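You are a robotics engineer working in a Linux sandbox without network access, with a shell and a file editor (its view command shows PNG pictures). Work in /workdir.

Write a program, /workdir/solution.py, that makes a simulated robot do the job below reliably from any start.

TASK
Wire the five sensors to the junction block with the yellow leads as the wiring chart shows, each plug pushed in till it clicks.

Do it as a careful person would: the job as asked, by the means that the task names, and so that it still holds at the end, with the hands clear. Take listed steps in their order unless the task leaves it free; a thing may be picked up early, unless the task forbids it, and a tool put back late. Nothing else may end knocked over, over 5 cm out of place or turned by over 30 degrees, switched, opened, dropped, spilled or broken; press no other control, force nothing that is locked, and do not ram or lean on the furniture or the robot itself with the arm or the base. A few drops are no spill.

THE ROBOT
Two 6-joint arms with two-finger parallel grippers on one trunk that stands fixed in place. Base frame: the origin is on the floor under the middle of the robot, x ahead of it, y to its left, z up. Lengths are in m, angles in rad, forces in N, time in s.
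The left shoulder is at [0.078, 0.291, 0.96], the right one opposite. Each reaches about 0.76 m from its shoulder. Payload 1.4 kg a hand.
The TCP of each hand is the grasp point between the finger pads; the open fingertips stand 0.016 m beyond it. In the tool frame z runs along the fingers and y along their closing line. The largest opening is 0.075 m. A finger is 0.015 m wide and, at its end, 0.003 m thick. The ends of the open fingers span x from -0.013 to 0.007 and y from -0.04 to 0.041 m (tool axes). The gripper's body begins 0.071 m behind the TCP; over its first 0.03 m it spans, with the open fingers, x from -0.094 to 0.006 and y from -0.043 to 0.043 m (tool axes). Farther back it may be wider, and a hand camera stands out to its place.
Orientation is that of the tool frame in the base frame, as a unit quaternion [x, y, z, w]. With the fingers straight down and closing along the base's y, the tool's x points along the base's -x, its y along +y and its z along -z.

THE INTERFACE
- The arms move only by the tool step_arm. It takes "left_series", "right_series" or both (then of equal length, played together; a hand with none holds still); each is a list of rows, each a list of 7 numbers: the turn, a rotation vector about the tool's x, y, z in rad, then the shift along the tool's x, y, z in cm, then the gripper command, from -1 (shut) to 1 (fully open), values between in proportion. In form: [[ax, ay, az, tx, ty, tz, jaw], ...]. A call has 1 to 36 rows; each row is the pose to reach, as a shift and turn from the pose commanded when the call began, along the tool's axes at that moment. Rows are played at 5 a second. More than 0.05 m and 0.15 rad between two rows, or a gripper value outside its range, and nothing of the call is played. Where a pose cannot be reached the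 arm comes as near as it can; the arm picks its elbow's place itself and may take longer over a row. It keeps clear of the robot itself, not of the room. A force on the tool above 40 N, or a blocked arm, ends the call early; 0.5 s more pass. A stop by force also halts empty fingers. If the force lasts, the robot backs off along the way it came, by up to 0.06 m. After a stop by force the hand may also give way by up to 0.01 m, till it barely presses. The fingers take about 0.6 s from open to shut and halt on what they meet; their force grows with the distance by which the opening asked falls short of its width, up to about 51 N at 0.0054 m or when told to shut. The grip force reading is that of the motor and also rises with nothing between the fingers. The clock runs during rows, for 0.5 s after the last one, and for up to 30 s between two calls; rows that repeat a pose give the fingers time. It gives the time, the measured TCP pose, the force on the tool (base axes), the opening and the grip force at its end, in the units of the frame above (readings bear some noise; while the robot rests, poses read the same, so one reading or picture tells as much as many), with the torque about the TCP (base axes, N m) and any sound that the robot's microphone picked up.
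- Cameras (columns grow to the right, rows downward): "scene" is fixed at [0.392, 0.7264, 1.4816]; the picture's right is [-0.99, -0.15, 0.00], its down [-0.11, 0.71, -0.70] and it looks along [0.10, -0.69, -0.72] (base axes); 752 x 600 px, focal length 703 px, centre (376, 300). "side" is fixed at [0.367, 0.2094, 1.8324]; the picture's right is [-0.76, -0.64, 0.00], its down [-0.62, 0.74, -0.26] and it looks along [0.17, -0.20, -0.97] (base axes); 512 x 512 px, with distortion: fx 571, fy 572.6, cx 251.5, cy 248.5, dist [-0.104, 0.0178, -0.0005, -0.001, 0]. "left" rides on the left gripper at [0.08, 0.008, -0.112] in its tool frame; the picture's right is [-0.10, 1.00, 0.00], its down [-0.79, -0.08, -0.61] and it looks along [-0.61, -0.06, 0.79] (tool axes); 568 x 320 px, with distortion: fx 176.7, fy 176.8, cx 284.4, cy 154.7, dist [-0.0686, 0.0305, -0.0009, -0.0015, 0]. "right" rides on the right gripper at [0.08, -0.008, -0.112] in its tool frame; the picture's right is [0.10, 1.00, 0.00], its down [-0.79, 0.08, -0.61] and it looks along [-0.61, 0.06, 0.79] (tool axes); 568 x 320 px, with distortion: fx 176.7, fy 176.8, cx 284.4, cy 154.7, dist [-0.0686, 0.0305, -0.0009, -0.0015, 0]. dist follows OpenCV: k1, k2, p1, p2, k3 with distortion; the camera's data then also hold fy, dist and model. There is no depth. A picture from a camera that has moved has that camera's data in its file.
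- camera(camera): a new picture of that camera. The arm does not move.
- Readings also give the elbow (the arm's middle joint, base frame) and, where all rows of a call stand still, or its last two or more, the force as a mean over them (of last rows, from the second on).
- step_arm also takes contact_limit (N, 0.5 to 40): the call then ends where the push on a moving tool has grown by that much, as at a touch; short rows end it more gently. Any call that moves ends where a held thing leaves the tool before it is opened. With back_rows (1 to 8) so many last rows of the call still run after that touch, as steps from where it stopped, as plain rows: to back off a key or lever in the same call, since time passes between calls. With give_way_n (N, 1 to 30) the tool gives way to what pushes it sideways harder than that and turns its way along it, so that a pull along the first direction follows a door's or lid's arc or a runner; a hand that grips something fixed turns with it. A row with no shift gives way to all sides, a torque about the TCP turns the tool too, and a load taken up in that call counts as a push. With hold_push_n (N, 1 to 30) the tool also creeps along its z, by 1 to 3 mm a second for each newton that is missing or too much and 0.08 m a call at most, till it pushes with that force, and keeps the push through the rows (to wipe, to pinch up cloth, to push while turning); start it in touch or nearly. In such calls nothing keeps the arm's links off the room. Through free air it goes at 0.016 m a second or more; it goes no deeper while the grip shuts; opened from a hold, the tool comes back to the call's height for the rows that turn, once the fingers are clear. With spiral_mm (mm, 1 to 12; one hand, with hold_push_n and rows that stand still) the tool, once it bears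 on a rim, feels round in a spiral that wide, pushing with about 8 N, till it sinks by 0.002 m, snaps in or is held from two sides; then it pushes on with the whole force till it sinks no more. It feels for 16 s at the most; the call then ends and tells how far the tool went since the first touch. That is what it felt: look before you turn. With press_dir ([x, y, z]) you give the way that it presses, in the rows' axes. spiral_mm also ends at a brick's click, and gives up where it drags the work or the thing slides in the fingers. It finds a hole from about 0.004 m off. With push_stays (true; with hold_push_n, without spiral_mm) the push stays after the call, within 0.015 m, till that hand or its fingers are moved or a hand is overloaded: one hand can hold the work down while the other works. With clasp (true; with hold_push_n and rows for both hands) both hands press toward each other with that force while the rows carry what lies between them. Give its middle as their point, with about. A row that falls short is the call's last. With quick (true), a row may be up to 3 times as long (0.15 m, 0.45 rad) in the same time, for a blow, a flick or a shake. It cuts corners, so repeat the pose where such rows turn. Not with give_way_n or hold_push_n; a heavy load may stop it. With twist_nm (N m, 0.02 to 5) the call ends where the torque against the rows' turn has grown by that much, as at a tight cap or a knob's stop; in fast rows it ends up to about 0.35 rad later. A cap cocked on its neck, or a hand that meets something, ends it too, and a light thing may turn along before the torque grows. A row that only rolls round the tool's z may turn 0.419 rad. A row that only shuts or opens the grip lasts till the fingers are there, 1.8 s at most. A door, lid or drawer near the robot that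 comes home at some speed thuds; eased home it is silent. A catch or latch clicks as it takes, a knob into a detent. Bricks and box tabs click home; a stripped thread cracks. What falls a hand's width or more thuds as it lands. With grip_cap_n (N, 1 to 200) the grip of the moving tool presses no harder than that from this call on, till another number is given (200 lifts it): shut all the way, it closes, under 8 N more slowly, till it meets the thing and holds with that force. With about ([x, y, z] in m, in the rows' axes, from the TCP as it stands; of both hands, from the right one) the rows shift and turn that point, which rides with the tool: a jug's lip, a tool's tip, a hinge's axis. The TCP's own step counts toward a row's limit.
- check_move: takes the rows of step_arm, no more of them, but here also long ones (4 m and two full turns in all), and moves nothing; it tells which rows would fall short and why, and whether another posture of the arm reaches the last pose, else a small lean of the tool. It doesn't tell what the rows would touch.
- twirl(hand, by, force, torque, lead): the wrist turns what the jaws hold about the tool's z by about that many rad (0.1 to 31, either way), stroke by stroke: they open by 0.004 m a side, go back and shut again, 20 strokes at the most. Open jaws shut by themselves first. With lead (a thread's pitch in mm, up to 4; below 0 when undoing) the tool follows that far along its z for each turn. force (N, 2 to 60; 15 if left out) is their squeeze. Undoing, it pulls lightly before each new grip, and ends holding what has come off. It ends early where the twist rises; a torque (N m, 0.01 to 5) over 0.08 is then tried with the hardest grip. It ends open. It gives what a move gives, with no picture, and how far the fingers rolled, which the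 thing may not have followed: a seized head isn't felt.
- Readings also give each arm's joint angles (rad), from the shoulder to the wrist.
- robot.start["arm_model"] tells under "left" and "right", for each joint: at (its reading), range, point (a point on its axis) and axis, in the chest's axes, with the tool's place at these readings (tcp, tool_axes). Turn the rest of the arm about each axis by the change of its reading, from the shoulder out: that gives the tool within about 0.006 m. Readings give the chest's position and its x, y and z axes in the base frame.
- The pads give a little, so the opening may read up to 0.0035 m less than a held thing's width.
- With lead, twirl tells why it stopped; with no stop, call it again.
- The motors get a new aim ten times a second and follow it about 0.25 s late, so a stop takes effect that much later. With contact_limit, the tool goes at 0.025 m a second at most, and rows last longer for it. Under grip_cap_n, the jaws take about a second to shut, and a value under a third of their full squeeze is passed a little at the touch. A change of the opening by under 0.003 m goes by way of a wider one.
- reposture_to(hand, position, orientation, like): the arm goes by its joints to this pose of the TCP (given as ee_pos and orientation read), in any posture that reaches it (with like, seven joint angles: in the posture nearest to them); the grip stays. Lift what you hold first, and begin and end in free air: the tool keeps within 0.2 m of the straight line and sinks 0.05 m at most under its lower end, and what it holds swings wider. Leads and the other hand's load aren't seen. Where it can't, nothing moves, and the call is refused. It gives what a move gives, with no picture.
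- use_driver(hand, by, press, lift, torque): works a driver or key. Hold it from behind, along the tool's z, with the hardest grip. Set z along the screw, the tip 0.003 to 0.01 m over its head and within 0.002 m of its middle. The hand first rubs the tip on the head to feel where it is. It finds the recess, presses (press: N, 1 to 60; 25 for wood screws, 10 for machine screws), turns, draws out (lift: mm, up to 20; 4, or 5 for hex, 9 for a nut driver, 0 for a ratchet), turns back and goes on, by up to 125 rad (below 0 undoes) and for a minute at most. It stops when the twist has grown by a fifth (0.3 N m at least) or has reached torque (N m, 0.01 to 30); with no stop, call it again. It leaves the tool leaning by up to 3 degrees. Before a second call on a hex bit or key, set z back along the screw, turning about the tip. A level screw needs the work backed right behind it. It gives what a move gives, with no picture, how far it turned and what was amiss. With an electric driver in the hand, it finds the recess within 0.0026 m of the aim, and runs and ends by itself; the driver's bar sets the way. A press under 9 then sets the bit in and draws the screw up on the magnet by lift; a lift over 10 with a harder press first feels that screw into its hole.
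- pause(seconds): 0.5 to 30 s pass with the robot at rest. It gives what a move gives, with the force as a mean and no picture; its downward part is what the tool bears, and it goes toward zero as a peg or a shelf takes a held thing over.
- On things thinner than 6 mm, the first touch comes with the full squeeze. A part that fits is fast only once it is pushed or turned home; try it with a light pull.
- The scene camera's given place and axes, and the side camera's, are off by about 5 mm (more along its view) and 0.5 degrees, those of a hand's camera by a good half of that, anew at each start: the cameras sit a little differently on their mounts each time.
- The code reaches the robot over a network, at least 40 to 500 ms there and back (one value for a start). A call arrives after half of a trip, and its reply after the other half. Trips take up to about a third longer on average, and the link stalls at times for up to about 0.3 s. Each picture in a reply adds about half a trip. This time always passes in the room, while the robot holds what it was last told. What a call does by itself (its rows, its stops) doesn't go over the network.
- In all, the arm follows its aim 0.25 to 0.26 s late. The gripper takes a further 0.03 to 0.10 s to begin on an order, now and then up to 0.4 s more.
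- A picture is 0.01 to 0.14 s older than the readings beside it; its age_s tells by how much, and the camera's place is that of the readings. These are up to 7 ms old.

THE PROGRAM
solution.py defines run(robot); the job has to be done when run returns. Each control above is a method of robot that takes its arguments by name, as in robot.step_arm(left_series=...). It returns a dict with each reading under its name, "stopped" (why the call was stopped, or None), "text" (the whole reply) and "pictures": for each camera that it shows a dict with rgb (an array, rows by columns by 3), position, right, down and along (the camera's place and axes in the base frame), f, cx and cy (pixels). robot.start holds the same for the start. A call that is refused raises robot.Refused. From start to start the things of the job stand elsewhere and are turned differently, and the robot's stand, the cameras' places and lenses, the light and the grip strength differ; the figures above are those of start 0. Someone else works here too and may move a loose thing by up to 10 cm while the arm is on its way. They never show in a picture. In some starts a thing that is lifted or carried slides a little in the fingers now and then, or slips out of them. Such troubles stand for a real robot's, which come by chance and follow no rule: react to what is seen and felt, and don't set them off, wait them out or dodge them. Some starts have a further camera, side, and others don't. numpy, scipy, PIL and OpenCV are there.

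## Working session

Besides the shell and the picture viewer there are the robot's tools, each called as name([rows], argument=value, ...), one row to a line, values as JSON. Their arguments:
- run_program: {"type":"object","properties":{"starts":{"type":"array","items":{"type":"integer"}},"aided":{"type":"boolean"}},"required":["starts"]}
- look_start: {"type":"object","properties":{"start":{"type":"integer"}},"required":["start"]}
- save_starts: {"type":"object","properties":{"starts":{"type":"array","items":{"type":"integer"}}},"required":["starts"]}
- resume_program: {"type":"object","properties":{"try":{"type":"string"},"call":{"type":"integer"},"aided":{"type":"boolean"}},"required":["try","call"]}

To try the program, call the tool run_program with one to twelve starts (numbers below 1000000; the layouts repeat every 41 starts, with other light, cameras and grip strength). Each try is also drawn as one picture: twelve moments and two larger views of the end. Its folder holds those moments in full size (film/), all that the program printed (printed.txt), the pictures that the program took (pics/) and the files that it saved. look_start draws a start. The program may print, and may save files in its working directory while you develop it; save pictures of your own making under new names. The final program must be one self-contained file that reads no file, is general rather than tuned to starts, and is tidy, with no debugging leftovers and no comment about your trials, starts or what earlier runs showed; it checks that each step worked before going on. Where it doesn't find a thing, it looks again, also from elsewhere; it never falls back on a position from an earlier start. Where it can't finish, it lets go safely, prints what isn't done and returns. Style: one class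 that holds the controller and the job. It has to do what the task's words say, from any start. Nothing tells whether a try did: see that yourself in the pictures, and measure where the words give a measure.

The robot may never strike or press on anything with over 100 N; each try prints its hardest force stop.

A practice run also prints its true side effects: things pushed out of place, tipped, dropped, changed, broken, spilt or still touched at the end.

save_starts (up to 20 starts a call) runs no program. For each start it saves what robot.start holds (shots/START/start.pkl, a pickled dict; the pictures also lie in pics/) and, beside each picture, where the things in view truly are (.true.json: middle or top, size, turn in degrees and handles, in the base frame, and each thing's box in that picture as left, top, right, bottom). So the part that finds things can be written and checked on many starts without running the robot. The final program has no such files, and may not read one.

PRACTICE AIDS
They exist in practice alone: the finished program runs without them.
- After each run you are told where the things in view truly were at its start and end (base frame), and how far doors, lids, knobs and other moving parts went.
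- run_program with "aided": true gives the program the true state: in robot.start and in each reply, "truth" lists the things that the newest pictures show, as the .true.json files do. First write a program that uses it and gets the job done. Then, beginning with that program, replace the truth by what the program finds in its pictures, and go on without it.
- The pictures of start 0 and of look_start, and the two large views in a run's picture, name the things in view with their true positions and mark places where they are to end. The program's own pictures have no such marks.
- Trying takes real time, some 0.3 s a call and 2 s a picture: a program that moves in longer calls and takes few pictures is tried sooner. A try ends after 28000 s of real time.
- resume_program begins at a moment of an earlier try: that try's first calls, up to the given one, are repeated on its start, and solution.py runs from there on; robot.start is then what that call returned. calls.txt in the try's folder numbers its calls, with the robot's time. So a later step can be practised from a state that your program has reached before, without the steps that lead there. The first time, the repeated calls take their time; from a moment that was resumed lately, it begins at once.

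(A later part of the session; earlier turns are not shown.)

```bash
cd /workdir && cat src/45_held.py src/50_hand.py
```

```text
    @staticmethod
    def plug_edges():
        """Points on a plug's edges: along, facing, across, normal ahead and across, three weights.

        The weights count a step from black to lighter, a step of any kind and a step to yellow.
        """
        rows = [(along, radius * np.cos(angle), radius * np.sin(angle), ahead, 0, *weights)
                for along, radius, angles, ahead, weights in (
                    (0.3, 0.5, (-1.6, 1.6), 1, (0, 5, 0)),
                    (10, 6.3, (-1, -0.8, -0.6, 0.6, 0.8, 1), 1, (0, 3, 0)),
                    (19, 5.8, np.linspace(-0.8, 0.8, 7), 1, (10, 0, 0)),
                    (50.8, 1.9, (-0.4, 0, 0.4), -1, (0, 0, 3))) for angle in angles]
        rows += [(along, 0, side * radius, -taper, side, *weights) for side in (1, -1)
                 for along, radius, taper, weights in (
                     *((s, 6.3, 0, (0, 2, 0)) for s in range(11, 19, 2)),
                     *((s, 5.8, 0, (3, 0, 0)) for s in range(20, 28, 2)),
                     *((41 + s, 5 - 0.55 * s, 0.4, (3, 0, 0)) for s in range(3)),
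                     *((45 + s, 3.2 - 0.12 * s, 0.1, (2, 0, 0)) for s in (0, 2, 4)))]
        return np.array(rows).T * np.array([MM] * 5 + [0.005] * 3)[:, None]

    def held_score(self, view, tips, ways):
        """How well the edges of plugs, given in the tool's frame, match a hand's view."""
        along, facing, across, ahead, outward, *weights = self.plug_edges()[:, :, None]
        eye = self.camera_in_hand(view)
        tips, ways = tips[:, None], ways[:, None]
        rays = unit(tips - along * ways - eye[:3, 3])
        sides = unit(np.cross(ways, rays))
        points = tips - along * ways + facing * np.cross(ways, sides) + across * sides
        normals = 1.1 * (ahead * np.cross(rays, sides) + outward * sides)
        rgb = view.rgb / np.percentile(view.rgb[..., 1], 75)
        image = np.dstack([np.tanh(rgb), np.log(rgb + 0.1) @ [1, 1, -1]]).astype(np.float32)
        step = (sample(image, project(view, points + normals, eye))
                - sample(image, project(view, points - normals, eye)))
        steps = step[..., :3].mean(2), np.abs(step[..., :3]).mean(2), step[..., 3]
        return sum(kind @ weight[:, 0] for kind, weight in zip(steps, weights))

    def draped(self, view, held):
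        """How much of a held plug's front a cable hides."""
        points = [[held.tip - along * held.way + [0, across, 0] for across in (-0.003, 0, 0.003)]
                  for along in np.arange(PIN, WAIST, 0.002)]
        pixels = project(view, points, self.camera_in_hand(view))
        return sample(self.lead_maps(view), pixels)[..., CABLE].mean()

    def surface(self, view, point, normal):
        """A surface of the plate in the frame of a tool that bears on it; None if unseen."""
        found = self.register(view, np.diag([0.003] * 3 + [0.012] * 3) ** 2)
        if not found:
            return None
        frame = self.camera_in_hand(view) @ np.linalg.inv(view.pose @ nudge(found[0]))
        return Record(point=apply(frame, point), normal=frame[:3, :3] @ normal)

    def see_held(self, views, held, wall=None):
        """How the plug lies in the fingers, by views of it.

        Its distance from the camera follows from a wall that it touched, else from the pinch.
        """
        def plugs(offsets):
            ways = turn(offsets[:, 3:] * [0, 1, 0]) @ held.way
            tips = held.pinch + ways * (np.linalg.norm(held.tip - held.pinch) + offsets[:, 2:3])
            if wall:
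                clear = np.minimum(*((tips - along * ways - wall.point) @ wall.normal
                                     for along in (PIN, 0.024)))
                tips = tips + np.outer(PLUG_RADIUS - clear, wall.normal)
            return tips + offsets[:, :3] * [1, 1, 0], ways

        def score(offsets):
            misfit = (np.log1p((offsets[:, 1:] / [0.003, 0.003, 0.1]) ** 2).sum(1)
                      + (offsets[:, 0] / 0.0004) ** 2)
            return (np.mean([self.held_score(view, *plugs(offsets)) for view in views], 0)
                    - 0.01 * misfit)

        offsets, match = self.climb(score, [0.0006, 0.0025, 0.007, 0.4], 4000)
        (tip,), (way,) = plugs(offsets[None])
        return Record(pinch=tip + way * (way @ (held.pinch - tip)), tip=tip, way=way, match=match)

    # ------------------------------------------------------------- picking a plug

    def grip_pose(self, plug, style):
        """The pose that grips a lying plug with the fingertips down, and how it is then held."""
        heading = turn(style.yaw * UP) @ plug.way
        rotation = turn(style.lean * heading) @ axes(
            heading * np.sin(style.tilt) - UP * np.cos(style.tilt), heading)
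        point = plug.waist + (WAIST - style.back) * plug.way
        corners = np.vstack([(FINGER[:3] + [-style.toe, style.radius + MM, MM]) * [1, side, 1]
                             for side in (1, -1)]) @ rotation.T + point
        depth = ((corners[:, 2] - self.ground(corners)) / rotation[2, 2]).max()
        pinch = np.array([style.toe, 0, depth])
        way = rotation.T @ heading * np.sign(np.cos(style.yaw))
        return (pose(rotation, point - rotation @ pinch),
                Record(pinch=pinch, way=way, tip=pinch + style.back * way))

    @staticmethod
    def styles(kind, tries=0):
        """Ways to grip, the best first: a plug to plug it in or to shift it, or a cable."""
        yaws, leans = np.array([0, 0.25, -0.25]), np.array([0, 0.13, -0.13, 0.26, -0.26])
        tilts, back, radius, toe = (0.35, 0.25, 0.12), GRIP, PLUG_RADIUS, 0
        if kind != "plug":
            yaws = np.add.outer([0, np.pi], np.linspace(-1, 1, 9)).ravel()
            tilts, back, radius, toe = (0, 0.4, -0.3, -0.55, -0.8), WAIST, CABLE_RADIUS, -0.006
        if kind == "shift":
            leans, radius = np.r_[leans, 0.38, -0.38], PLUG_RADIUS
            back = (WAIST, 0.017, 0.036)[tries % 3]
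        return sorted((Record(yaw=yaw, tilt=tilt, lean=lean, back=back, radius=radius, toe=toe * tilt,
                              cost=1.5 * abs(np.sin(yaw)) + 1.5 * abs(lean) + abs(tilt - tilts[0]))
                       for yaw, tilt, lean in itertools.product(yaws, tilts, leans)),
                      key=lambda style: style.cost)

    def plan_grip(self, hand, plug, styles):
        """The first of these ways to grip that has room, or None."""
        for style in styles if distance(plug.waist[:2], self.links[hand].foot[:2]) < 0.75 else ():
            tool, held = self.grip_pose(plug, style)
            if held.pinch[2] < 0.0152 and all(
                    self.room(hand, shifted(tool, up * UP)) > 0.003 for up in (0, 0.03)):
                return style
        return None

    def opening(self, hand):
        return self.reading[hand + "_opening"]

    def holds_plug(self, hand):
        return 0.011 < self.opening(hand) < 0.0142

    def lower(self, hand, goal):
        """Bring the fingertips down in this pose till they touch the table; the pose there."""
        self.settle(hand, shifted(goal, 0.013 * UP), np.zeros(3), (0.0015, 0.0015, 0.004))
        for depth in (0.003, 0.006, 0.009, 0.012):
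            self.glide(hand, shifted(goal, -depth * UP), 0.004, urge=1.3)
            height = self.tool(hand)[2, 3] - goal[2, 3]
            if height + depth > 0.0025:
                break
        if height > 0.0025:
            # A finger stands on a cable or on the plate's edge: draw it in and go on down.
            self.p('high', *self.err(hand, goal))  #DEV
            self.glide(hand, shifted(goal, height * UP), urge=0.5)
            self.set_jaw(hand, self.jaw[hand] - 0.006, grip_cap_n=GENTLE)
            self.glide(hand, shifted(goal, -0.002 * UP), 0.003, urge=1)
        self.p('landed', *self.err(hand, goal), self.force(hand))  #DEV
        return shifted(goal, min(height, 0) * UP)

    def pinch(self, hand, goal):
        """Shut the fingers on the flats of a lying plug; True if they hold it."""
        self.set_jaw(hand, PINCH, rows=6, grip_cap_n=GENTLE)
        self.p('gentle', self.opening(hand), *self.err(hand, goal))  #DEV
        if self.opening(hand) > 0.0133:
            # They have met its ribs or another cable: grip higher and slide down on it.
            self.set_jaw(hand, AJAR)
            self.glide(hand, shifted(goal, 0.004 * UP))
            self.set_jaw(hand, PINCH, rows=6)
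            self.p('gentle again', self.opening(hand), *self.err(hand, goal))  #DEV
            self.set_jaw(hand, PINCH, rows=3, grip_cap_n=LIGHT)
            self.glide(hand, goal, 0.002, -9 * UP, urge=1)
            self.glide(hand, goal, urge=1)
            self.p('slid', self.opening(hand), *self.err(hand, goal))  #DEV
        self.set_jaw(hand, PINCH, rows=3, grip_cap_n=FIRM)
        self.p('shut', self.opening(hand), self.reading[hand + '_gripper_force'], *self.err(hand, goal))  #DEV
        return self.holds_plug(hand)

    def pick(self, hand, plug, style):
        """Grip a lying plug, guided by the hand's camera; how it is held, or None."""
        def goal(height):
            return shifted(self.grip_pose(plug, style)[0], height * UP)

        self.jaw[hand] = (AJAR + 0.016 * abs(np.sin(style.yaw))) / abs(np.cos(style.yaw))
        if not self.travel(hand, goal(0.06)):
            return None
        planned = plug.way
        for height, reach, swing in ((0.025, 0.014, np.pi), (0.013, 0.006, 0.3)):
            seen = self.fit_plug(self.look(hand), plug.waist, plug.way, reach, swing, 9000)
            self.p('pick fit', self.on_plate(seen.waist), seen.way, seen.match)  #DEV
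            if seen.match < 0.25:
                return None
            plug.waist, plug.way, plug.checked = seen.waist, seen.way, True
            if plug.way @ planned < 0.8 or self.room(hand, goal(0)) < -0.002:
                return None
            self.glide(hand, goal(height))
        if not self.pinch(hand, self.lower(hand, goal(0))):
            self.let_go(hand)
            return None
        held = self.grip_pose(plug, style)[1]
        held.tip = held.tip + held.way * ((goal(0) - self.tool(hand))[:3, 3] @ plug.way)
        self.glide(hand, goal(0.03), 0.01)
        return held

    def pick_cable(self, hand, spot, style):
        """Grip a cable that lies on the table; how it is held, or None."""
        goal, held = self.grip_pose(spot, style)
        self.jaw[hand] = 0.028 / abs(np.cos(style.yaw))
        if not self.travel(hand, shifted(goal, 0.05 * UP)):
            return None
        self.look(hand)
        self.glide(hand, self.lower(hand, goal), push=-2 * UP, urge=1)
        self.set_jaw(hand, 0, rows=6, grip_cap_n=2 * GENTLE)
        self.glide(hand, shifted(goal, 0.02 * UP), 0.01)
        self.p('cable', self.opening(hand)); self.look(hand, False)  #DEV
        if self.opening(hand) < MM:
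            self.let_go(hand)
            return None
        return held

    def lay_down(self, hand, held, goal, height):
        """Put what the hand holds on the table, in a pose as for gripping it there."""
        goal = shifted(goal, max(self.table + 0.004 - apply(goal, held.tip)[2], MM) * UP)
        if self.travel(hand, shifted(goal, 0.025 * UP), height):
            self.glide(hand, goal, 0.008)
        self.let_go(hand)

    def let_go(self, hand):
        self.pull[hand] = np.zeros(6)
        self.glide(hand, self.tool(hand), urge=1)
        self.set_jaw(hand, max(AJAR, self.opening(hand) + 0.012), rows=3, grip_cap_n=FIRM)
        self.glide(hand, shifted(self.tool(hand), 0.04 * UP), 0.01)

    # ------------------------------------------------- turning a plug and plugging it in

    def holding(self, held, tip, azimuth, slant=0.0):
        """The tool's pose with a held plug's tip here and its tail slanting away by so much."""
        out = turn(azimuth * UP) @ self.plate[:3, 0]
        tilt = self.angle(held) - slant
        rotation = axes(out * np.sin(tilt) - UP * np.cos(tilt), -out)
        return pose(rotation, tip - rotation @ held.tip)

    @staticmethod
    def angle(held):
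        """The angle between a held plug and the fingers."""
        return np.arctan2(held.way[0], held.way[2])

    @staticmethod
    def turned(held, angle):
        """The held plug once it has turned in the fingers to this angle."""
        way = np.array([np.sin(angle), 0, np.cos(angle)])
        centre = held.pinch - 0.0015 * held.way
        return Record(pinch=centre + 0.0015 * way, way=way,
                      tip=centre + way * np.linalg.norm(held.tip - centre))

    def plan_seat(self, hand, held, socket):
        """The best azimuth from which to plug in, or None."""
        options = []
        for azimuth in np.arange(-1.6, 1.61, 0.2):
            tool = self.holding(held, self.mouth(socket), azimuth)
            room = min(self.room(hand, shifted(tool, -PIN * UP), -15 * UP, held.tip),
                       self.room(hand, shifted(tool, 0.03 * UP)))
            if room > 0.002:
                options.append(Record(azimuth=azimuth,
                                      cost=0.5 * abs(azimuth) + 100 * max(0.012 - room, 0)))
        return min(options, key=lambda option: option.cost, default=None)

    def pivot_pose(self, held, plan, slant):
        """The pose in which the held plug touches the wall at this slant."""
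        clear = max(PIN_RADIUS * np.cos(slant), PLUG_RADIUS * np.cos(slant) - PIN * np.sin(slant))
        return self.holding(self.turned(held, plan.angle + slant),
                            plan.spot + clear * self.plate[:3, 0], plan.azimuth, slant)

    def plan_pivot(self, hand, held, socket):
        """Where and how far to turn a held plug so that it can go into this socket, or None."""
        plans, walls = [], WALLS[abs(WALLS[:, 1] - SOCKETS[socket, 1]) < 0.2]
        for angle in (0.6, 0.48, 0.38, 0.28, 0.18):
            seat = self.plan_seat(hand, self.turned(held, angle + 0.05), socket)
            for spot, azimuth in itertools.product(walls, (0, 0.25, -0.25) if seat else ()):
                crowd = sum(np.exp(-((spot[1] - SOCKETS[s, 1]) / 0.06) ** 2) for s in self.seated)
                plans.append(Record(spot=apply(self.plate, spot), azimuth=azimuth, angle=angle,
                                    cost=seat.cost + abs(angle - 0.4) + 0.5 * crowd
                                    + 2 * abs(azimuth) + 1.5 * abs(spot[1] - SOCKETS[socket, 1])))
        for plan in sorted(plans, key=lambda plan: plan.cost):
            if all(self.room(hand, self.pivot_pose(held, plan, slant), -3 * self.plate[:3, 0],
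                             held.tip) > 0.002 for slant in (self.angle(held) - plan.angle, 0.1)):
                return plan
        return None

    def pivot(self, hand, held, plan):
        """Stand the plug upright in a light grip by pressing it against a wall; how it is held."""
        out, slant = turn(plan.azimuth * UP) @ self.plate[:3, 0], self.angle(held) - plan.angle
        start = self.pivot_pose(held, plan, slant)
        if not self.travel(hand, shifted(start, 0.012 * out + 0.01 * UP)):
            return None
        self.look(hand)
        if not self.holds_plug(hand):
            return None
        self.settle(hand, shifted(start, 0.003 * out), held.tip, (0.004, 0.004, 0.002), 2)
        self.set_jaw(hand, PINCH, rows=4, grip_cap_n=LIGHT)
        flat, gaps = apply(self.pivot_pose(held, plan, 0), held.pinch), [1, 1]
        for push in np.arange(0.8, 6.3, 0.6):
            slant = max(slant - 0.3, 0)
            if not (self.glide(hand, self.pivot_pose(held, plan, slant), 0.003, -push * out, held.tip)
                    and self.holds_plug(hand)):
                break
            gaps.append((apply(self.tool(hand), held.pinch) - flat) @ out)
            if gaps[-1] < -0.0043 or (gaps[-1] < 0.0005 and gaps[-2] - gaps[-1] < 0.0012):
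                break
        self.p('pivot', push, np.round(1000 * np.array(gaps[2:]), 1), self.reading[hand + '_gripper_force'])  #DEV
        self.set_jaw(hand, 0 if self.holds_plug(hand) else PINCH, rows=3, grip_cap_n=FIRM)
        view = self.look(hand, fix=False)
        wall = self.surface(view, plan.spot, self.plate[:3, 0])
        self.report(hand, self.turned(held, plan.angle), 'flat')  #DEV
        self.glide(hand, shifted(self.tool(hand), 0.006 * out), 0.01)
        self.glide(hand, shifted(self.tool(hand), 0.006 * out + 0.04 * UP))
        if not self.holds_plug(hand):
            return None
        held = self.see_held([view, self.look(hand)], self.turned(held, plan.angle), wall)
        self.report(hand, held, 'walled' if wall else 'unwalled')  #DEV
        return held if held.match > 0.14 else None

    def press(self, hand, held, rotation, force):
        """Push the held plug down where it stands; how high its tip then is."""
        goal = pose(rotation, apply(self.tool(hand), held.tip) - rotation @ held.tip)
        self.glide(hand, goal, 0.002, -force * UP, held.tip, urge=1)
        self.p('press', force, np.round(1000 * (apply(self.tool(hand), held.tip) - self.at_mouth), 1), self.force(hand))  #DEV
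        return apply(self.tool(hand), held.tip)[2]

    def push_home(self, hand, held, tool):
        """Lower the plug from over its socket, push it in and rock it; True once it clicks."""
        heard, top = len(self.sounds), apply(tool, held.tip)
        for _ in range(3):
            self.settle(hand, shifted(tool, 0.004 * UP), held.tip, (0.0007, 0.0007, 0.002), 3)
            self.look(hand)
            if distance(apply(self.tool(hand), held.tip)[:2], top[:2]) < MM:
                break
        self.glide(hand, shifted(tool, -0.002 * UP), 0.002, urge=1)
        self.look(hand, False); self.report(hand, held, 'touch')  #DEV
        side, depths = tool[:3, 1], []
        for force, nod, roll in ((4, 0, 0), (9, 0, 0), (15, 0, 0), (16, 0.12, 0), (16, -0.12, 0),
                                 (17, 0, 0.1), (17, 0, -0.1), (20, 0, 0)):
            rock = turn(nod * side + roll * np.cross(side, UP))
            depths.append(top[2] - self.press(hand, held, rock @ tool[:3, :3], force))
            if "snap" in self.sounds[heard:]:
                return True
            if force == 15 and depths[2] < 0.005 and depths[2] - depths[0] < 0.002:
                break
        self.look(hand, False); self.report(hand, held, 'failed')  #DEV
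        self.press(hand, held, tool[:3, :3], 1)
        return "snap" in self.sounds[heard:]

    def seat(self, hand, held, socket):
        """Plug in an upright plug, feeling around if its pin misses the hole; True if it clicks."""
        def over(plan, ahead, aside):
            tool = self.holding(held, self.mouth(socket), plan.azimuth)
            return shifted(tool, (ahead * np.cross(tool[:3, 1], UP) + aside * tool[:3, 1]) * MM)

        self.at_mouth = self.mouth(socket)  #DEV
        for offset in ((0, 0), (-2, 0), (2, 0), (-4, 0), (0, 2), (0, -2), (4, 0)):
            plan = self.plan_seat(hand, held, socket)
            if not plan:
                break
            tool = over(plan, *offset)
            near = distance(tool[:2, 3], self.tool(hand)[:2, 3]) < 0.045
            if not self.travel(hand, shifted(tool, 0.02 * UP), 0 if near else CRUISE):
                break
            views = [self.look(hand)]
            self.settle(hand, shifted(tool, 0.008 * UP), held.tip, 0.003, 2)
            seen = self.see_held(views + [self.look(hand)], held)
            self.report(hand, held, 'over'); self.report(hand, seen, 'again')  #DEV
            if not self.holds_plug(hand) or seen.match < 0.14:
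                break
            if distance(seen.tip, held.tip) > 0.003:
                held, plan = seen, self.plan_seat(hand, seen, socket)
                if not plan:
                    break
                tool = over(plan, 0, 0)
                self.glide(hand, shifted(tool, 0.01 * UP))
            if self.push_home(hand, held, tool):
                return True
            self.glide(hand, shifted(self.tool(hand), 0.02 * UP), 0.005)
        return False
```

```bash
cd /workdir && cat src/60_survey.py src/70_job.py
```

```text
    # ------------------------------------------------------------ telling the leads apart

    def mouth(self, socket):
        return apply(self.plate, SOCKETS[socket])

    def loose_plugs(self, views, count):
        """The count best plugs that these views show, each plug once."""
        for view in views:
            view.plugs = getattr(view, "plugs", None) or self.find_plugs(view)
        plugs = []
        for plug in sorted((p for view in views for p in view.plugs), key=lambda p: -p.match):
            bodies = [other.waist + np.arange(-0.02, 0.021, 0.005)[:, None] * other.way
                      for other in plugs]
            if plug.match > 0.25 and all(distance(b, plug.waist).min() > 0.0095 for b in bodies):
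                plugs.append(Record(**vars(plug), socket=None, checked=False))
        for plug, old in itertools.product(plugs, self.layout.ends if self.layout else []):
            if old.checked and distance(plug.waist, old.waist) < 0.012 and plug.way @ old.way < -0.9:
                plug.waist, plug.way, plug.checked = old.waist, old.way, True
        return plugs[:count]

    def remembered(self, ends):
        """What the last survey says against each two of these ends being one lead's."""
        if not self.layout:
            return 0
        apart = distance([[end.waist] for end in ends], [old.waist for old in self.layout.ends])
        stayed = apart < 0.012
        moves = np.where(stayed, 0, 1 + 30 * apart + 6 * stayed.any(0) + 6 * stayed.any(1)[:, None])
        costs = (moves[:, None, :, None] + moves[None, :, None, :] + self.layout.regrets / 2)
        return np.minimum(costs.min((2, 3)), 14)

    @staticmethod
    def regrets(costs, count):
        """For each two ends, how much dearer the cheapest count pairs get if they are a pair."""
        @functools.lru_cache(None)
        def best(free, pairs):
            if pairs == 0 or len(free) < 2 * pairs:
                return 1e6 * pairs
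            first, rest = min(free), free - {min(free)}
            return min(best(rest, pairs),
                       *(costs[first, other] + best(rest - {other}, pairs - 1) for other in rest))

        ends = range(len(costs))
        totals = costs + [[best(frozenset(ends) - {a, b}, count - 1) if a != b else 1e6
                           for b in ends] for a in ends]
        return totals - totals.min()

    def sort_out(self, views):
        """The loose plugs and the seated ends of unfinished leads, each with its mate if seen."""
        unfinished = [pair for pair in self.wiring.items() if not set(pair) <= self.seated]
        plugs = self.loose_plugs(views, len(SOCKETS) - len(self.seated) + 2)
        if not plugs:
            return None
        ends = plugs + [Record(waist=self.mouth(s), socket=s, checked=False)
                        for s, _ in unfinished if s in self.seated]
        traces, lines = zip(*(self.trace(view, plugs) for view in views))
        loose, known = len(plugs), len(ends)
        costs = np.full((known + 2,) * 2, 10.0)
        costs[:loose, :loose] = np.minimum(np.mean(traces, 0) + np.min(traces, 0), 44) / 2
        places = np.array([end.waist for end in ends])
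        costs[:known, :known] += (self.remembered(ends)
                                  + 100 * (distance(places[:, None], places) > LEAD + 0.07))
        for plug, own in zip(plugs, zip(*lines)):
            plug.line = min(own, key=lambda line: line.cost)
        doubts = np.array([70 * max(0.5 - plug.match, 0) + 0.5 * plug.line.cost for plug in plugs]
                          + [-1000] * (known - loose) + [24, 24])
        regrets = self.regrets(costs + doubts + doubts[:, None], min(len(unfinished), known + 2) // 2)
        for end, row, doubt in zip(ends, regrets, doubts):
            end.real = row.min() < 1e-6
            end.mate = ends[row.argmin()] if end.real and row.argmin() < known else None
            end.margin, end.doubt = np.sort(row)[1], doubt
            end.other, end.tied = (end.mate or end).waist, (end.mate or end).socket is not None
        sure = sum(bool(end.mate) and end.doubt < 12 and (end.socket is None or end.margin > 6)
                   for end in ends) == len(unfinished)
        return Record(ends=ends, regrets=regrets[:known, :known], sure=sure, views=views)

    def look_from(self, hand, tilt, asides):
        """Views from a hand over the plate at these distances from its middle."""
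        views, self.jaw[hand] = [], 0.075
        for y in asides:
            place = apply(self.plate, [0.04 + 0.1 * tilt, y * HANDS[hand], CRUISE])
            self.travel(hand, pose(axes((np.sin(tilt), 0, -np.cos(tilt)), (-1, 0, 0)), place))
            views.append(self.look(hand))
        self.park(hand)
        return views

    def survey(self, closely):
        """See how the leads lie, from the fixed cameras and where needed from the hands."""
        for hand in HANDS:
            self.park(hand)
        views = [self.look(name) for name in self.cameras]
        layout = None if closely else self.sort_out(views)
        if not (layout and layout.sure):
            for hand in HANDS:
                views += self.look_from(hand, 0.1, [0.32, 0.1])
            layout = self.sort_out(views)
        self.layout = layout

    # ----------------------------------------------------------------------- the job

    def calibrate(self, hand, views):
        """Look at the plate from three poses, so that the arm's errors become known."""
        side = HANDS[hand]
        out = max(0.0, 0.33 - self.plate[0, 3])
        for place, z, x in (((out, 0.16 * side, 0.14), (0.3, 0, -1), (-1, 0, 0)),
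                            ((out / 2, 0.14 * side, 0.09), (0.3, 0.1 * side, -1), (0, side, 0)),
                            ((out, 0.14 * side, 0.12), (0.7, -0.3 * side, -1), (-1, 0, 0))):
            self.travel(hand, pose(axes(z, x), apply(self.plate, place)), 0.1)
            views.append(self.look(hand))
            self.p('calibrate', hand, views[-1].fixed, np.round(views[-1].support))  #DEV
        done = sum(view.fixed for view in views) >= 2 and self.fix_fingers(views)
        self.park(hand)
        return done

    def prepare(self):
        """Find the plate, and calibrate both arms and the fixed cameras on it."""
        start = {name: self.view_of(name, picture)
                 for name, picture in self.robot.start["pictures"].items()}
        views = {hand: [start[hand]] for hand in HANDS}
        for hand in HANDS:
            self.relax(hand)
            self.park(hand)
            views[hand].append(self.look(hand, fix=False))
        fixed = [self.look(name) for name in ("scene", "side") if name in start]
        if not any(self.find_plate(view) for view in fixed + list(start.values())):
            return False
        for view in fixed:
            found = self.register(view, np.diag([0.008, 0.008, 0.012] + [0.012] * 3) ** 2)
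            if found:
                self.cameras[view.name] = view.pose @ nudge(found[0])
        if not all([self.calibrate(hand, views[hand]) for hand in HANDS]):
            return False
        views = fixed + [view for hand in HANDS for view in views[hand] if view.fixed]
        return self.read_chart(views) or self.read_chart(
            views + self.look_from("left", 0.8, [0.1]) + self.look_from("right", 0.8, [0.1]))

    def clutter(self, places):
        """How much lies on the table around each of these places for a plug."""
        around = np.array(list(itertools.product(np.arange(-0.04, 0.031, 0.005),
                                                 np.arange(-0.024, 0.025, 0.003))))
        points = [place.waist + around @ [place.way, np.cross(UP, place.way)] for place in places]
        black, _, cable, valid = sum(sample(self.lead_maps(view), project(view, points)).mean(1)
                                     for view in self.layout.views).T
        return (black + cable + 0.01) / (valid + 0.05)

    def open_spots(self, plug, height):
        """Spots on the table beside the plate that a plug's lead is long enough for."""
        spots = apply(self.plate, [(x, y, TABLE_Z * MM + height) for x in (0.085, 0.11, 0.14, 0.17)
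                                   for y in np.arange(-0.36, 0.41, 0.04)])
        return spots[distance(spots, plug.other) < LEAD * (0.88 if plug.tied else 1.1)]

    def plan_place(self, hand, style, plug, socket):
        """A clear place where a hand can lay a plug so that it can be taken to its socket."""
        plain = self.styles("plug")[0]
        style = Record(**{**vars(style), "lean": 0, "yaw": np.pi * round(style.yaw / np.pi),
                          "tilt": np.clip(style.tilt, -0.5, 0.4)})
        places = [Record(waist=spot, way=turn(angle * UP) @ self.plate[:3, 0])
                  for spot in self.open_spots(plug, PLUG_RADIUS)
                  for angle in np.radians(np.arange(75, 286, 15))]
        held = self.grip_pose(places[0], plain)[1]
        able = [other for other in HANDS if self.plan_pivot(other, held, socket)]
        for place, clutter in zip(places, self.clutter(places)):
            place.cost = (4 * distance(place.waist, plug.waist) + 10 * clutter
                          - 0.3 * place.way @ (plug.way + unit(place.waist - plug.other)))
        best = None
        for place in sorted(places, key=lambda place: place.cost):
            if best and best.cost < place.cost:
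                break
            place.goal = self.grip_pose(place, style)[0]
            if able and self.room(hand, place.goal) > 0.004:
                grips = [self.grip_pose(Record(waist=place.waist, way=turn(a * UP) @ place.way),
                                        plain)[0] for a in (0.3, -0.3)]
                room = max(min(self.room(other, grip) for grip in grips) for other in able)
                place.cost += 60 * max(0.005 - room, 0)
                best = place if not best or place.cost < best.cost else best
        return best

    def remote(self, plug):
        """Whether a plug lies too far out for a square grip."""
        if not plug or plug.socket is not None or self.on_plate(plug.waist)[0] < 0.15:
            return False
        square = [style for style in self.styles("shift") if abs(np.sin(style.yaw)) < 0.3]
        return not any(self.plan_grip(hand, plug, square) for hand in HANDS)

    def tow(self, hand, far):
        """Raise a held plug high over the plate, so that its lead draws its far end in."""
        foot = self.links[hand].foot
        for y in np.linspace(far.waist[1], foot[1], 20):
            place = np.array([max(self.plate[0, 3] - 0.08, 0.3), y, self.table + 0.42])
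            out = unit((place - foot) * [1, 1, 0])
            goal = pose(axes(out - 0.8 * UP, -out), place)
            if self.room(hand, goal) > 0.005:
                self.p('tow', self.on_plate(far.waist), self.on_plate(place))  #DEV
                self.travel(hand, goal)
                self.look('scene', tag='tow')  #DEV
                return

    def plug_in(self, plug, socket, tries):
        """Take a lying plug to its socket. None if there is no way to, else whether it clicked."""
        options = []
        for hand in HANDS:
            style = self.plan_grip(hand, plug, self.styles("plug"))
            plan = style and self.plan_pivot(hand, self.grip_pose(plug, style)[1], socket)
            if plan:
                across = max(0, -HANDS[hand] * self.mouth(socket)[1])
                options.append((style.cost + plan.cost + 3 * across, hand, style))
        if not options or (tries < 6 and self.remote(plug.mate)):
            return None
        _, hand, style = sorted(options)[tries // 4 % len(options)]
        self.p('PLUG', socket, self.on_plate(plug.waist), plug.way, (hand, style.yaw, style.tilt, style.lean))  #DEV
        held = self.pick(hand, plug, style)
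        if not held:
            return False
        self.report(hand, held, 'lifted')  #DEV
        view, height = self.look(hand), 0.02
        held = self.see_held([view], held)
        self.report(hand, held, 'seen'); self.p('draped', self.draped(view, held))  #DEV
        plan = self.plan_pivot(hand, held, socket)
        self.p('pivot plan', plan)  #DEV
        if plan and held.match > 0.14 and abs(distance(held.tip, held.pinch) - GRIP) < 0.006:
            self.lift(hand, plug)
            upright, height = self.pivot(hand, held, plan), CRUISE
            held = upright or self.turned(held, plan.angle)
            if upright and self.seat(hand, upright, socket):
                self.seated.add(socket)
                self.let_go(hand)
                plug.waist, plug.checked = self.mouth(socket), False
                return True
        place = self.plan_place(hand, style, plug, socket) or Record(
            waist=plug.waist, goal=self.grip_pose(plug, style)[0])
        self.p('ASIDE', self.on_plate(place.waist), self.opening(hand))  #DEV
        self.lay_down(hand, held, place.goal, height)
        plug.waist, plug.checked = place.waist, False
        return False

    def lift(self, hand, plug):
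        """Lift a plug toward its lead's other end, so that this stays where it is."""
        slack = 0.1 * ramp(distance(plug.waist, plug.other), 0.3, 0.45)
        self.travel(hand, shifted(self.tool(hand), 0.14 * UP + slack * unit(plug.other - plug.waist)),
                    -np.inf)

    def shift(self, plug, socket, tries):
        """Take a plug to a better place. None if there is no way to, else whether it was done."""
        styles = {hand: self.plan_grip(hand, plug, self.styles("shift", tries)) for hand in HANDS}
        for hand in sorted((hand for hand in HANDS if styles[hand]), key=lambda h: styles[h].cost):
            place = self.plan_place(hand, styles[hand], plug, socket)
            if place:
                self.p('SHIFT', self.on_plate(plug.waist), hand, styles[hand], self.on_plate(place.waist), place.way)  #DEV
                held = self.pick(hand, plug, styles[hand])
                if held and self.remote(plug.mate):
                    self.tow(hand, plug.mate)
                    self.travel(hand, shifted(place.goal, 0.2 * UP))
                if held:
                    self.lay_down(hand, held, place.goal, 0.02)
                    plug.waist, plug.checked = place.waist, False
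                return bool(held)
        return None

    def plan_drag(self, hand, plug, spot, styles):
        """The pose to which to pull a spot of a plug's cable, so that it follows into the open."""
        places = []
        for waist in self.open_spots(plug, CABLE_RADIUS):
            way = unit((plug.waist - waist) * [1, 1, 0])
            pull = distance(plug.waist, waist) - spot.length
            end = self.on_plate(waist + spot.length * way)
            if pull > 0.03:
                places.append(Record(waist=waist, way=way, cost=abs(end[0] - 0.11) + 0.25 * pull))
        for place in sorted(places, key=lambda place: place.cost)[:12]:
            style = self.plan_grip(hand, place, styles)
            if style:
                return self.grip_pose(place, style)[0]
        return None

    def drag(self, plug, _, tries):
        """Pull a plug out by its cable. None if there is no way to, else whether it was done."""
        line = plug.line.points
        spots = [Record(waist=line[k], way=unit(line[k - 1] - line[k + 1]),
                        length=distance(line[k], plug.waist))
                 for k in range(2 + tries % 3, len(line) - 1, 3)]
        if plug.line.cost > 14:
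            return None
        costs = self.clutter(spots) + [2 * spot.length for spot in spots]
        for index, hand in itertools.product(np.argsort(costs), HANDS):
            style = self.plan_grip(hand, spots[index], self.styles("cable"))
            goal = style and self.plan_drag(hand, plug, spots[index], [
                other for other in self.styles("cable") if abs(other.yaw - style.yaw) < 1.6])
            if goal is not None:
                self.p('DRAG', self.on_plate(plug.waist), hand, style, self.on_plate(spots[index].waist), self.on_plate(goal[:3, 3]))  #DEV
                held = self.pick_cable(hand, spots[index], style)
                if held:
                    self.lay_down(hand, held, goal, -0.01)
                    plug.checked = False
                return bool(held)
        return None

    def next_plugs(self):
        """The plugs that may go in next, each with its socket.

        A begun lead is finished first. The inner sensors and the leads nearest to the block come
        before the others, which the loops of the finished leads then leave in the open.
        """
        plugs = [end for end in self.layout.ends if end.real and end.socket is None]
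        if any(end.socket is not None for end in self.layout.ends) or not plugs:
            return [(plug, self.wiring[plug.mate.socket]) for plug in plugs if plug.tied]
        sensor = min(set(SENSORS) - self.seated, key=lambda s: abs(SOCKETS[s, 1]))
        first = min(plugs, key=lambda plug: (not plug.mate) + np.sum(
            np.abs(self.on_plate([plug.waist, plug.other])) @ [1, 0.25, 0]))
        lead = sorted(filter(None, (first, first.mate)),
                      key=lambda plug: plug.waist[1] * SOCKETS[sensor, 1])
        return sorted(zip(lead, (self.wiring[sensor], sensor)), key=lambda end: self.remote(end[0]))

    def advance(self, tries, failures):
        """Do one step toward the next click; True if it worked. Failures bring other steps first."""
        plugs = self.next_plugs()[::-1 if failures // 4 % 2 else 1]
        steps = [(step, plug) for plug in plugs for step in (self.plug_in, self.shift)]
        steps += [(self.drag, plug) for plug in plugs]
        first = (None, None, self.shift, self.drag)[failures % 4]
        for step, (plug, socket) in sorted(steps, key=lambda entry: entry[0] != first):
            done = step(plug, socket, tries)
            if done is not None:
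                return done
        return False

    def wire(self):
        """Plug in lead after lead, for as long as that makes headway."""
        tries = failures = 0
        while tries < 18 and len(self.seated) < len(SOCKETS):
            self.survey(closely=failures > 1)
            before = len(self.seated)
            failures = 0 if self.layout and self.advance(tries, failures) else failures + 1
            tries = 0 if len(self.seated) > before else tries + 1
```

resume_program(try="026_start6", call=407, aided=true)

```text
start 6: the program ran to its end; ended at 2207 s after 872 calls; force stops 1, the hardest at 40 N; side effects: none; picture: runs/027_start6/film.png
truly, at the start (base frame, m): sensor lead middle [0.512, 0.033, 0.745]; sensor plug middle [0.518, 0.311, 0.747], turned 176.0 degrees; sensor plug middle [0.515, -0.244, 0.747], turned -3.0 degrees; sensor lead middle [0.56, -0.042, 0.744]; sensor plug middle [0.591, 0.233, 0.747], turned -1.0 degrees; sensor plug middle [0.554, -0.318, 0.747], turned 19.0 degrees; sensor lead middle [0.548, 0.12, 0.743]; sensor plug middle [0.528, 0.397, 0.747], turned 6.0 degrees; sensor plug middle [0.569, -0.156, 0.747], turned 3.0 degrees; sensor lead middle [0.647, -0.109, 0.743]; sensor plug middle [0.678, 0.166, 0.747], turned -5.0 degrees; sensor plug middle [0.616, -0.385, 0.747], turned -6.0 degrees; sensor lead middle [0.757, -0.043, 0.743]; sensor plug middle [0.791, 0.232, 0.747], turned -6.0 degrees; sensor plug middle [0.723, -0.318, 0.747], turned -7.0 degrees; foot bush middle [0.447, -0.558, 0.755], turned 180.0 degrees
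truly, at the end (base frame, m): sensor lead middle [0.472, 0.034, 0.82]; sensor plug middle [0.466, 0.154, 0.793], turned -138.0 degrees; sensor plug middle [0.463, 0.074, 0.785], turned -137.0 degrees; sensor lead middle [0.513, 0.039, 0.798]; sensor plug middle [0.466, 0.224, 0.794], turned -136.0 degrees; sensor plug middle [0.464, -0.053, 0.785], turned -179.0 degrees; sensor lead middle [0.501, -0.073, 0.797]; sensor plug middle [0.464, -0.094, 0.785], turned -10.0 degrees; sensor plug middle [0.466, -0.195, 0.793], turned 0.0 degrees; sensor lead middle [0.518, -0.109, 0.8]; sensor plug middle [0.464, -0.01, 0.785], turned 1.0 degrees; sensor plug middle [0.466, -0.284, 0.794], turned -175.0 degrees; sensor lead middle [0.543, 0.141, 0.846]; sensor plug middle [0.466, 0.295, 0.793], turned -180.0 degrees; sensor plug middle [0.464, 0.032, 0.785], turned -135.0 degrees; pump cover middle [0.15, 0.815, 0.747], turned -5.0 degrees
[0, 1, 2, 3, 4, 5, 6, 7, 8, 9]
```

```bash
cd /workdir && cut -c1-230 runs/027_start6/out.txt | grep -v -E "press|pick fit|lifted|touch|over |again|flat " | head -150
```

```text
[408 648s] chart [ 0.3405 -0.0167 -0.0191] 0.8055 [1.4796 0.8423] [4 3 2 1 0] [2 4 0 3 1]
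[408 648s] CHECKPOINT None
[410 648s] survey 2 sure margin 21 1s
[410 648s] SHIFT [ 0.21    0.1226 -0.0255] left (yaw=(0.25), tilt=-0.55, lean=(-0.38), back=0.028, radius=0.0065, toe=0.0033000000000000004, cost=(1.4911059388817844)) [ 0.11    0.12   -0.0255] [0.0003 1.     0.    ]
[413 662s] look left False [ 5. 28.] [-0.  0. -0.] [-0. -0. -0.]
[415 664s] look left False [ 4. 15.] [-0.  0. -0.] [-0. -0. -0.]
[417 668s] landed [ 0.1 -0.7  0.7] [-0.2 -0.3 -0. ] [-5.2  2.3  3.8]
[418 671s] gentle 0.0137 [ 2.4 -1.9 -1.4] [-0.2 -0.7 -0.2]
[424 680s]    >> step_arm stopped in row 7 (left hand): the held thing left the tool; the commanded pose is now the measured one
[425 683s] slid 0.0081 [ 5.3 -1.9  8.6] [-0.6 -1.6 -0.3]
[426 684s] shut 0.0081 0.0 [ 5.2 -1.9  8.6] [-0.6 -1.6 -0.3]
[431 699s] CHECKPOINT None
[433 699s] survey 2 sure margin 22 1s
[433 699s] SHIFT [ 0.2201  0.1209 -0.0255] left (yaw=(3.641592653589793), tilt=0.4, lean=(0.38), back=0.017, radius=0.0065, toe=-0.0024000000000000002, cost=(1.6891383079063043)) [ 0.085  -0.04   -0.0255] [0.0003 1.     0.    ]
[435 707s] look left False [0. 0.] [0. 0. 0.] [ 0.  0. -0.]
[437 710s] look left False [0. 0.] [0. 0. 0.] [ 0.  0. -0.]
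[443 717s] high [ 0.6 -0.8  4. ] [-0.  -0.  -0.1]
[446 721s] landed [ 1.3 -0.3  2.9] [-0.5 -0.4 -0.2] [-4.8  1.7  2.6]
[447 724s] gentle 0.007 [4.4 0.1 4.3] [-0.5 -1.1  0. ]
[448 726s] shut 0.007 0.2 [4.4 0.1 4.3] [-0.5 -1.1  0. ]
[452 737s] CHECKPOINT None
[464 764s] survey 6 sure margin 22 2s
[464 764s] SHIFT [ 0.2371  0.1168 -0.0255] left (yaw=(0.5), tilt=-0.8, lean=(-0.38), back=0.036, radius=0.0065, toe=0.0048000000000000004, cost=(2.0891383079063046)) [ 0.11    0.12   -0.0255] [0.0003 1.     0.    ]
[466 774s] look left False [0. 9.] [-0. -0.  0.] [-0. -0. -0.]
[468 776s] look left False [0. 1.] [-0. -0.  0.] [-0. -0. -0.]
[472 782s] landed [0.4 0.7 1.7] [-0.   0.1 -0.1] [-12.2   3.6   5.7]
[473 785s] gentle 0.0126 [ 2.6 -1.4  0.8] [-0.4 -0.6 -0.1]
[474 786s] shut 0.0118 28.7 [ 3.5 -1.4  1.6] [-0.5 -0.8 -0.2]
[482 806s] CHECKPOINT None
[484 806s] survey 2 sure margin 22 1s
[484 806s] PLUG 2 [ 0.1136  0.1342 -0.0255] [0.0992 0.9951 0.    ] ('left', (0.0), 0.25, (-0.26))
[491 823s] landed [0.2 1.4 1.9] [ 0.1 -0.2  0.1] [ 2.6 -2.9  3.8]
[492 825s] gentle 0.0137 [0.2 1.3 0.8] [ 0.3 -0.2 -0.1]
[498 835s] slid 0.0137 [0.6 1.4 1.1] [1.  0.1 0.1]
[499 836s] shut 0.0132 31.9 [0.7 1.4 1.2] [1.1 0.  0.1]
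[501 837s] seen est [31.4  0.2 20.2] 76 0.32 tilt 90 err [-0.9 -0.6  1. ] tilt 89 at [113. 135.  -3.]
[501 837s] draped 0.06676918
[501 837s] pivot plan (spot=([ 0.4945, -0.0093,  0.7455]), azimuth=0, angle=0.38, cost=(0.46746868147980475))
[511 856s] pivot 3.2 [16.2  6.2  2.  -2.3 -2. ] 3.6
[516 860s] walled est [ 9.7  0.9 40.4] 21 0.19 tilt 1 err [ 0.6 -0.5  4.3] tilt 13 at [41.  0. 28.]
[540 887s] failed est [15.1  0.9 39.6] 31 0.19 tilt 0 err [-8.1 -2.8  0.6] tilt 4 at [ 0.  0. 16.]
[569 919s] failed est [15.1  0.9 39.6] 31 0.19 tilt 0 err [-7.1 -2.8  0.7] tilt 4 at [ 0.  0. 15.]
[598 951s] failed est [15.1  0.9 39.6] 31 0.19 tilt 0 err [-8.1 -1.9  1.2] tilt 4 at [ 7.  1. 22.]
[621 978s] failed est [15.1  0.9 39.6] 31 0.19 tilt 0 err [-6.9 -2.3  1.2] tilt 4 at [ 0.  0. 15.]
[640 1000s] failed est [15.1  0.9 39.6] 31 0.19 tilt 1 err [-8.4 -0.8  1.6] tilt 5 at [ 1.  0. 15.]
[659 1024s] failed est [15.1  0.9 39.6] 31 0.19 tilt 1 err [-6.6 -1.8  0.7] tilt 6 at [ 1.  0. 15.]
[683 1051s] failed est [15.1  0.9 39.6] 31 0.19 tilt 1 err [-6.5 -1.3 -1. ] tilt 15 at [11.  1. 21.]
[685 1055s] ASIDE [ 0.11    0.12   -0.0255] 0.0123
[691 1075s] CHECKPOINT None
[693 1075s] survey 2 sure margin 21 1s
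[693 1075s] PLUG 2 [ 0.101   0.0909 -0.0255] [-0.4833 -0.8754  0.    ] ('left', (0.0), 0.35, (0.26))
[697 1086s] look left False [19. 39.] [-0.  -0.1  0. ] [ 0. -0. -0.]
[700 1090s] high [-0.2 -0.4  2.8] [-0.1 -0.2 -0. ]
[703 1093s] landed [ 0.6 -0.7  2. ] [-0.1 -0.  -0.1] [-0.4 -0.2  2. ]
[704 1096s] gentle 0.0134 [ 0.6 -0.6  1.7] [-0.1 -0.   0. ]
[710 1105s] slid 0.0137 [ 0.4 -1.1  3.3] [-0.2  0.2  0. ]
[711 1106s] shut 0.0129 32.0 [ 0.6 -1.1  3.7] [-0.3  0.   0.1]
[713 1108s] look left False [22. 46.] [-0.  -0.1  0. ] [ 0. -0. -0.]
[713 1108s] seen est [28.4 -0.6 21.3] 73 0.3 tilt 93 err [0.9 0.7 1.8] tilt 90 at [100.  85.  -3.]
[713 1108s] draped 0.0
[713 1108s] pivot plan (spot=([ 0.4945, -0.0093,  0.7455]), azimuth=0, angle=0.38, cost=(0.46746868147980475))
[722 1126s] pivot 2.6 [15.7  6.8  0.7  0.3] 4.1
[727 1131s] walled est [12.6  1.3 36.6] 25 0.13 tilt 5 err [-1.9 -1.4  4. ] tilt 27 at [33.  4. 18.]
[727 1131s] ASIDE [ 0.085   0.12   -0.0255] 0.0123
[733 1151s] CHECKPOINT None
[745 1179s] survey 6 sure margin 17 2s
[745 1179s] SHIFT [ 0.0902  0.1104 -0.0255] left (yaw=(0.0), tilt=-0.3, lean=(0.0), back=0.036, radius=0.0065, toe=0.0018, cost=(0.3)) [ 0.085   0.12   -0.0255] [-0.2591 -0.9658  0.    ]
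[752 1195s] landed [-1.3 -0.5 -0.2] [ 0.2  0.4 -0.2] [ 0.4 -0.2  2.3]
[753 1198s] gentle 0.0129 [ 1.7 -1.3  1. ] [ 0.1 -0.2 -0.2]
[754 1199s] shut 0.0123 28.5 [ 2.8 -2.   1.4] [-0.2 -0.5 -0.2]
[761 1216s] CHECKPOINT None
[763 1216s] survey 2 UNSURE 87,108:m0.53l25 margin 10 1s
[773 1244s] survey 6 sure margin 20 3s
[773 1244s] PLUG 2 [ 0.0872  0.1077 -0.0255] [-0.7027 -0.7115  0.    ] ('left', (0.0), 0.12, (0.26))
[780 1260s] landed [-1.8  1.2  0.8] [0.1 0.1 0. ] [-4.7  0.9  3. ]
[781 1263s] gentle 0.0134 [-1.2  0.7  0.1] [-0.   0.2 -0.1]
[787 1272s] slid 0.0137 [-0.1 -0.6  1. ] [-0.3 -0.1 -0.1]
[788 1274s] shut 0.0129 33.0 [ 2.8 -1.4  4.1] [-0.5 -0.5 -0.1]
[790 1275s] seen est [32.8 -1.2 15. ] 84 0.25 tilt 91 err [-0.1  2.4  1.2] tilt 90 at [ 83. 103.  -2.]
[790 1275s] draped 0.43469235
[790 1275s] pivot plan (spot=([ 0.4945, -0.0093,  0.7455]), azimuth=0, angle=0.38, cost=(0.46746868147980475))
[793 1282s] look left False [29. 36.] [-0. -0. -0.] [ 0. -0. -0.]
[802 1297s] pivot 3.8 [19.8 14.5  1.6  0.3 -1.7 -2.6] 4.0
[807 1302s] walled est [10.   0.8 36.6] 22 0.15 tilt 2 err [-0.8 -0.6  5.6] tilt 22 at [31.  8. 16.]
[811 1306s] ASIDE [ 0.085   0.12   -0.0255] 0.0123
[817 1327s] CHECKPOINT None
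[819 1327s] survey 2 sure margin 21 1s
[819 1327s] PLUG 2 [ 0.0842  0.0776 -0.0255] [ 0.1132 -0.9936  0.    ] ('left', (0.0), 0.35, (0.0))
[821 1335s] look left False [ 57. 141.] [0. 0. 0.] [-0. -0.  0.]
[825 1341s] high [2.  0.3 3.4] [-0.2 -0.2  0.2]
[828 1345s] landed [1.2 0.1 3.4] [-0.  -0.   0.1] [-2.   0.   3.4]
[829 1347s] gentle 0.0137 [ 1.2 -0.1  3.4] [-0.2 -0.   0.1]
[835 1356s] slid 0.0137 [-0.4 -2.3  3.4] [-1.1  0.1  0.1]
[836 1358s] shut 0.0132 32.3 [-0.6 -2.3  3.3] [-1.1  0.1  0.1]
[838 1359s] seen est [32.  -1.5 19.5] 74 0.33 tilt 94 err [-1.8  0.4  1.9] tilt 89 at [82. 75. -3.]
[838 1359s] draped 0.0015754855
[838 1359s] pivot plan (spot=([ 0.4945, -0.0093,  0.7455]), azimuth=0, angle=0.38, cost=(0.46746868147980475))
[849 1380s] pivot 3.2 [15.4  9.7  3.5  0.3 -0.7] 6.1
[854 1385s] walled est [14.4  0.6 41.9] 27 0.12 tilt 5 err [-0.6 -0.4  2. ] tilt 16 at [38. -2. 37.]
[854 1385s] ASIDE [ 0.14    0.12   -0.0255] 0.0129
[860 1406s] CHECKPOINT None
[872 1434s] survey 6 sure margin 14 2s
[872 1434s] SHIFT [ 0.1234  0.079  -0.0255] left (yaw=(0.0), tilt=0, lean=(0.26), back=0.036, radius=0.0065, toe=-0.0, cost=(0.39)) [ 0.085   0.12   -0.0255] [-0.0003 -1.      0.    ]
[876 1446s] look left False [ 6. 28.] [-0. -0.  0.] [-0. -0.  0.]
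[881 1452s] high [-0.7  0.8  3.1] [-0.3  0.3  0.1]
[884 1456s] landed [-1.4 -1.2  2. ] [-0.2  0.5 -0.1] [-6.4  3.   2.9]
[885 1458s] gentle 0.0137 [-0.7 -0.8  1.7] [-0.2  0.3 -0. ]
[891 1468s] slid 0.0078 [ 3.7 -3.4  7.2] [-0.8 -0.8 -0.2]
[892 1470s] shut 0.0078 1.5 [ 3.6 -3.5  7.2] [-0.8 -0.8 -0.2]
[893 1470s]    >> step_arm stopped in row 3 (left hand): the held thing left the tool; the commanded pose is now the measured one
[897 1481s] CHECKPOINT None
[909 1509s] survey 6 sure margin 17 3s
[909 1509s] PLUG 2 [ 0.1309  0.0765 -0.0255] [-0.4377 -0.8991  0.    ] ('left', (0.25), 0.35, (0.26))
[913 1521s] look left False [14. 30.] [-0. -0.  0.] [ 0. -0. -0.]
[916 1525s] high [ 4.  -2.1  4.9] [-0.4 -0.8 -0.2]
[919 1529s] landed [ 0.5 -0.9  3.6] [-0.2 -0.4 -0.1] [-3.5  0.8  2.3]
[920 1531s] gentle 0.0106 [ 3.1 -2.4  5.7] [-0.4 -1.  -0.1]
[921 1531s]    >> step_arm stopped in row 2 (left hand): the held thing left the tool; the commanded pose is now the measured one
[922 1533s] shut 0.0081 0.1 [ 6.  -1.6  9.7] [-1.2 -1.4 -0.1]
[926 1544s] CHECKPOINT None
[938 1572s] survey 6 sure margin 17 4s
[938 1572s] PLUG 2 [ 0.1369  0.0665 -0.0255] [-0.4491 -0.8935  0.    ] ('left', (0.25), 0.35, (0.26))
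[942 1583s] look left False [0. 8.] [-0. -0.  0.] [ 0. -0. -0.]
[944 1587s] high [ 0.2 -1.3  4.2] [-0.2 -0.1 -0.2]
[947 1591s] landed [ 1.5 -1.2  3.4] [-0.4 -0.3 -0. ] [-1.8  0.7  3.7]
[948 1591s]    >> step_arm stopped in row 3 (left hand): the held thing left the tool; the commanded pose is now the measured one
[949 1593s] gentle 0.0064 [ 5.2 -1.2  8.4] [-1.2 -0.9  0.3]
[950 1594s] shut 0.0064 0.1 [ 5.2 -1.1  8.3] [-1.2 -1.   0.1]
[954 1605s] CHECKPOINT None
[966 1633s] survey 6 sure margin 18 3s
[966 1633s] SHIFT [ 0.1391  0.0602 -0.0255] left (yaw=(0.0), tilt=0, lean=(0.38), back=0.036, radius=0.0065, toe=-0.0, cost=(0.5700000000000001)) [ 0.085   0.12   -0.0255] [-0.0003 -1.      0.    ]
[968 1643s] look left False [0. 4.] [0. 0. 0.] [ 0. -0.  0.]
[970 1645s] look left False [0. 5.] [ 0.  0. -0.] [ 0. -0.  0.]
[976 1653s] high [0.2 1.3 3.2] [-0.1 -0.1  0.1]
[979 1657s] landed [1.6 0.7 2.4] [-0.2 -0.4  0.1] [-5.7  1.9  2.4]
[980 1659s] gentle 0.0129 [1.9 0.8 2.7] [-0.2 -0.5  0. ]
[981 1660s] shut 0.0123 28.8 [3.2 0.3 2.6] [-0.1 -0.5  0.1]
[988 1677s] CHECKPOINT None
[990 1677s] survey 2 UNSURE 96,100:m0.59l24 margin 10 1s
[1000 1705s] survey 6 sure margin 15 3s
[1000 1705s] PLUG 2 [ 0.0964  0.1002 -0.0255] [-0.7918 -0.6107  0.    ] ('left', (0.25), 0.25, (0.26))
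[1004 1717s] look left False [12. 30.] [-0. -0.  0.] [ 0. -0. -0.]
[1010 1724s] landed [-0.9 -1.   1.2] [-0.1  0.1 -0. ] [-4.4  0.3  3.5]
[1011 1727s] gentle 0.0132 [ 1.6 -2.9 -0.3] [-1.  -0.3 -0. ]
[1012 1728s] shut 0.0126 32.2 [ 1.7 -3.  -0.3] [-1.3 -0.2  0. ]
[1014 1730s] look left False [12. 31.] [-0. -0.  0.] [ 0. -0. -0.]
[1014 1730s] seen est [32.3 -0.8 20.5] 75 0.31 tilt 89 err [1.2 0.5 0.8] tilt 89 at [95. 93.  1.]
[1014 1730s] draped 0.000634608
[1014 1730s] pivot plan (spot=([ 0.4945, -0.0093,  0.7455]), azimuth=0, angle=0.38, cost=(0.46746868147980475))
[1026 1750s] pivot 4.4 [16.9 10.7  4.1  2.8  2.3 -1.  -1.7] 5.1
```

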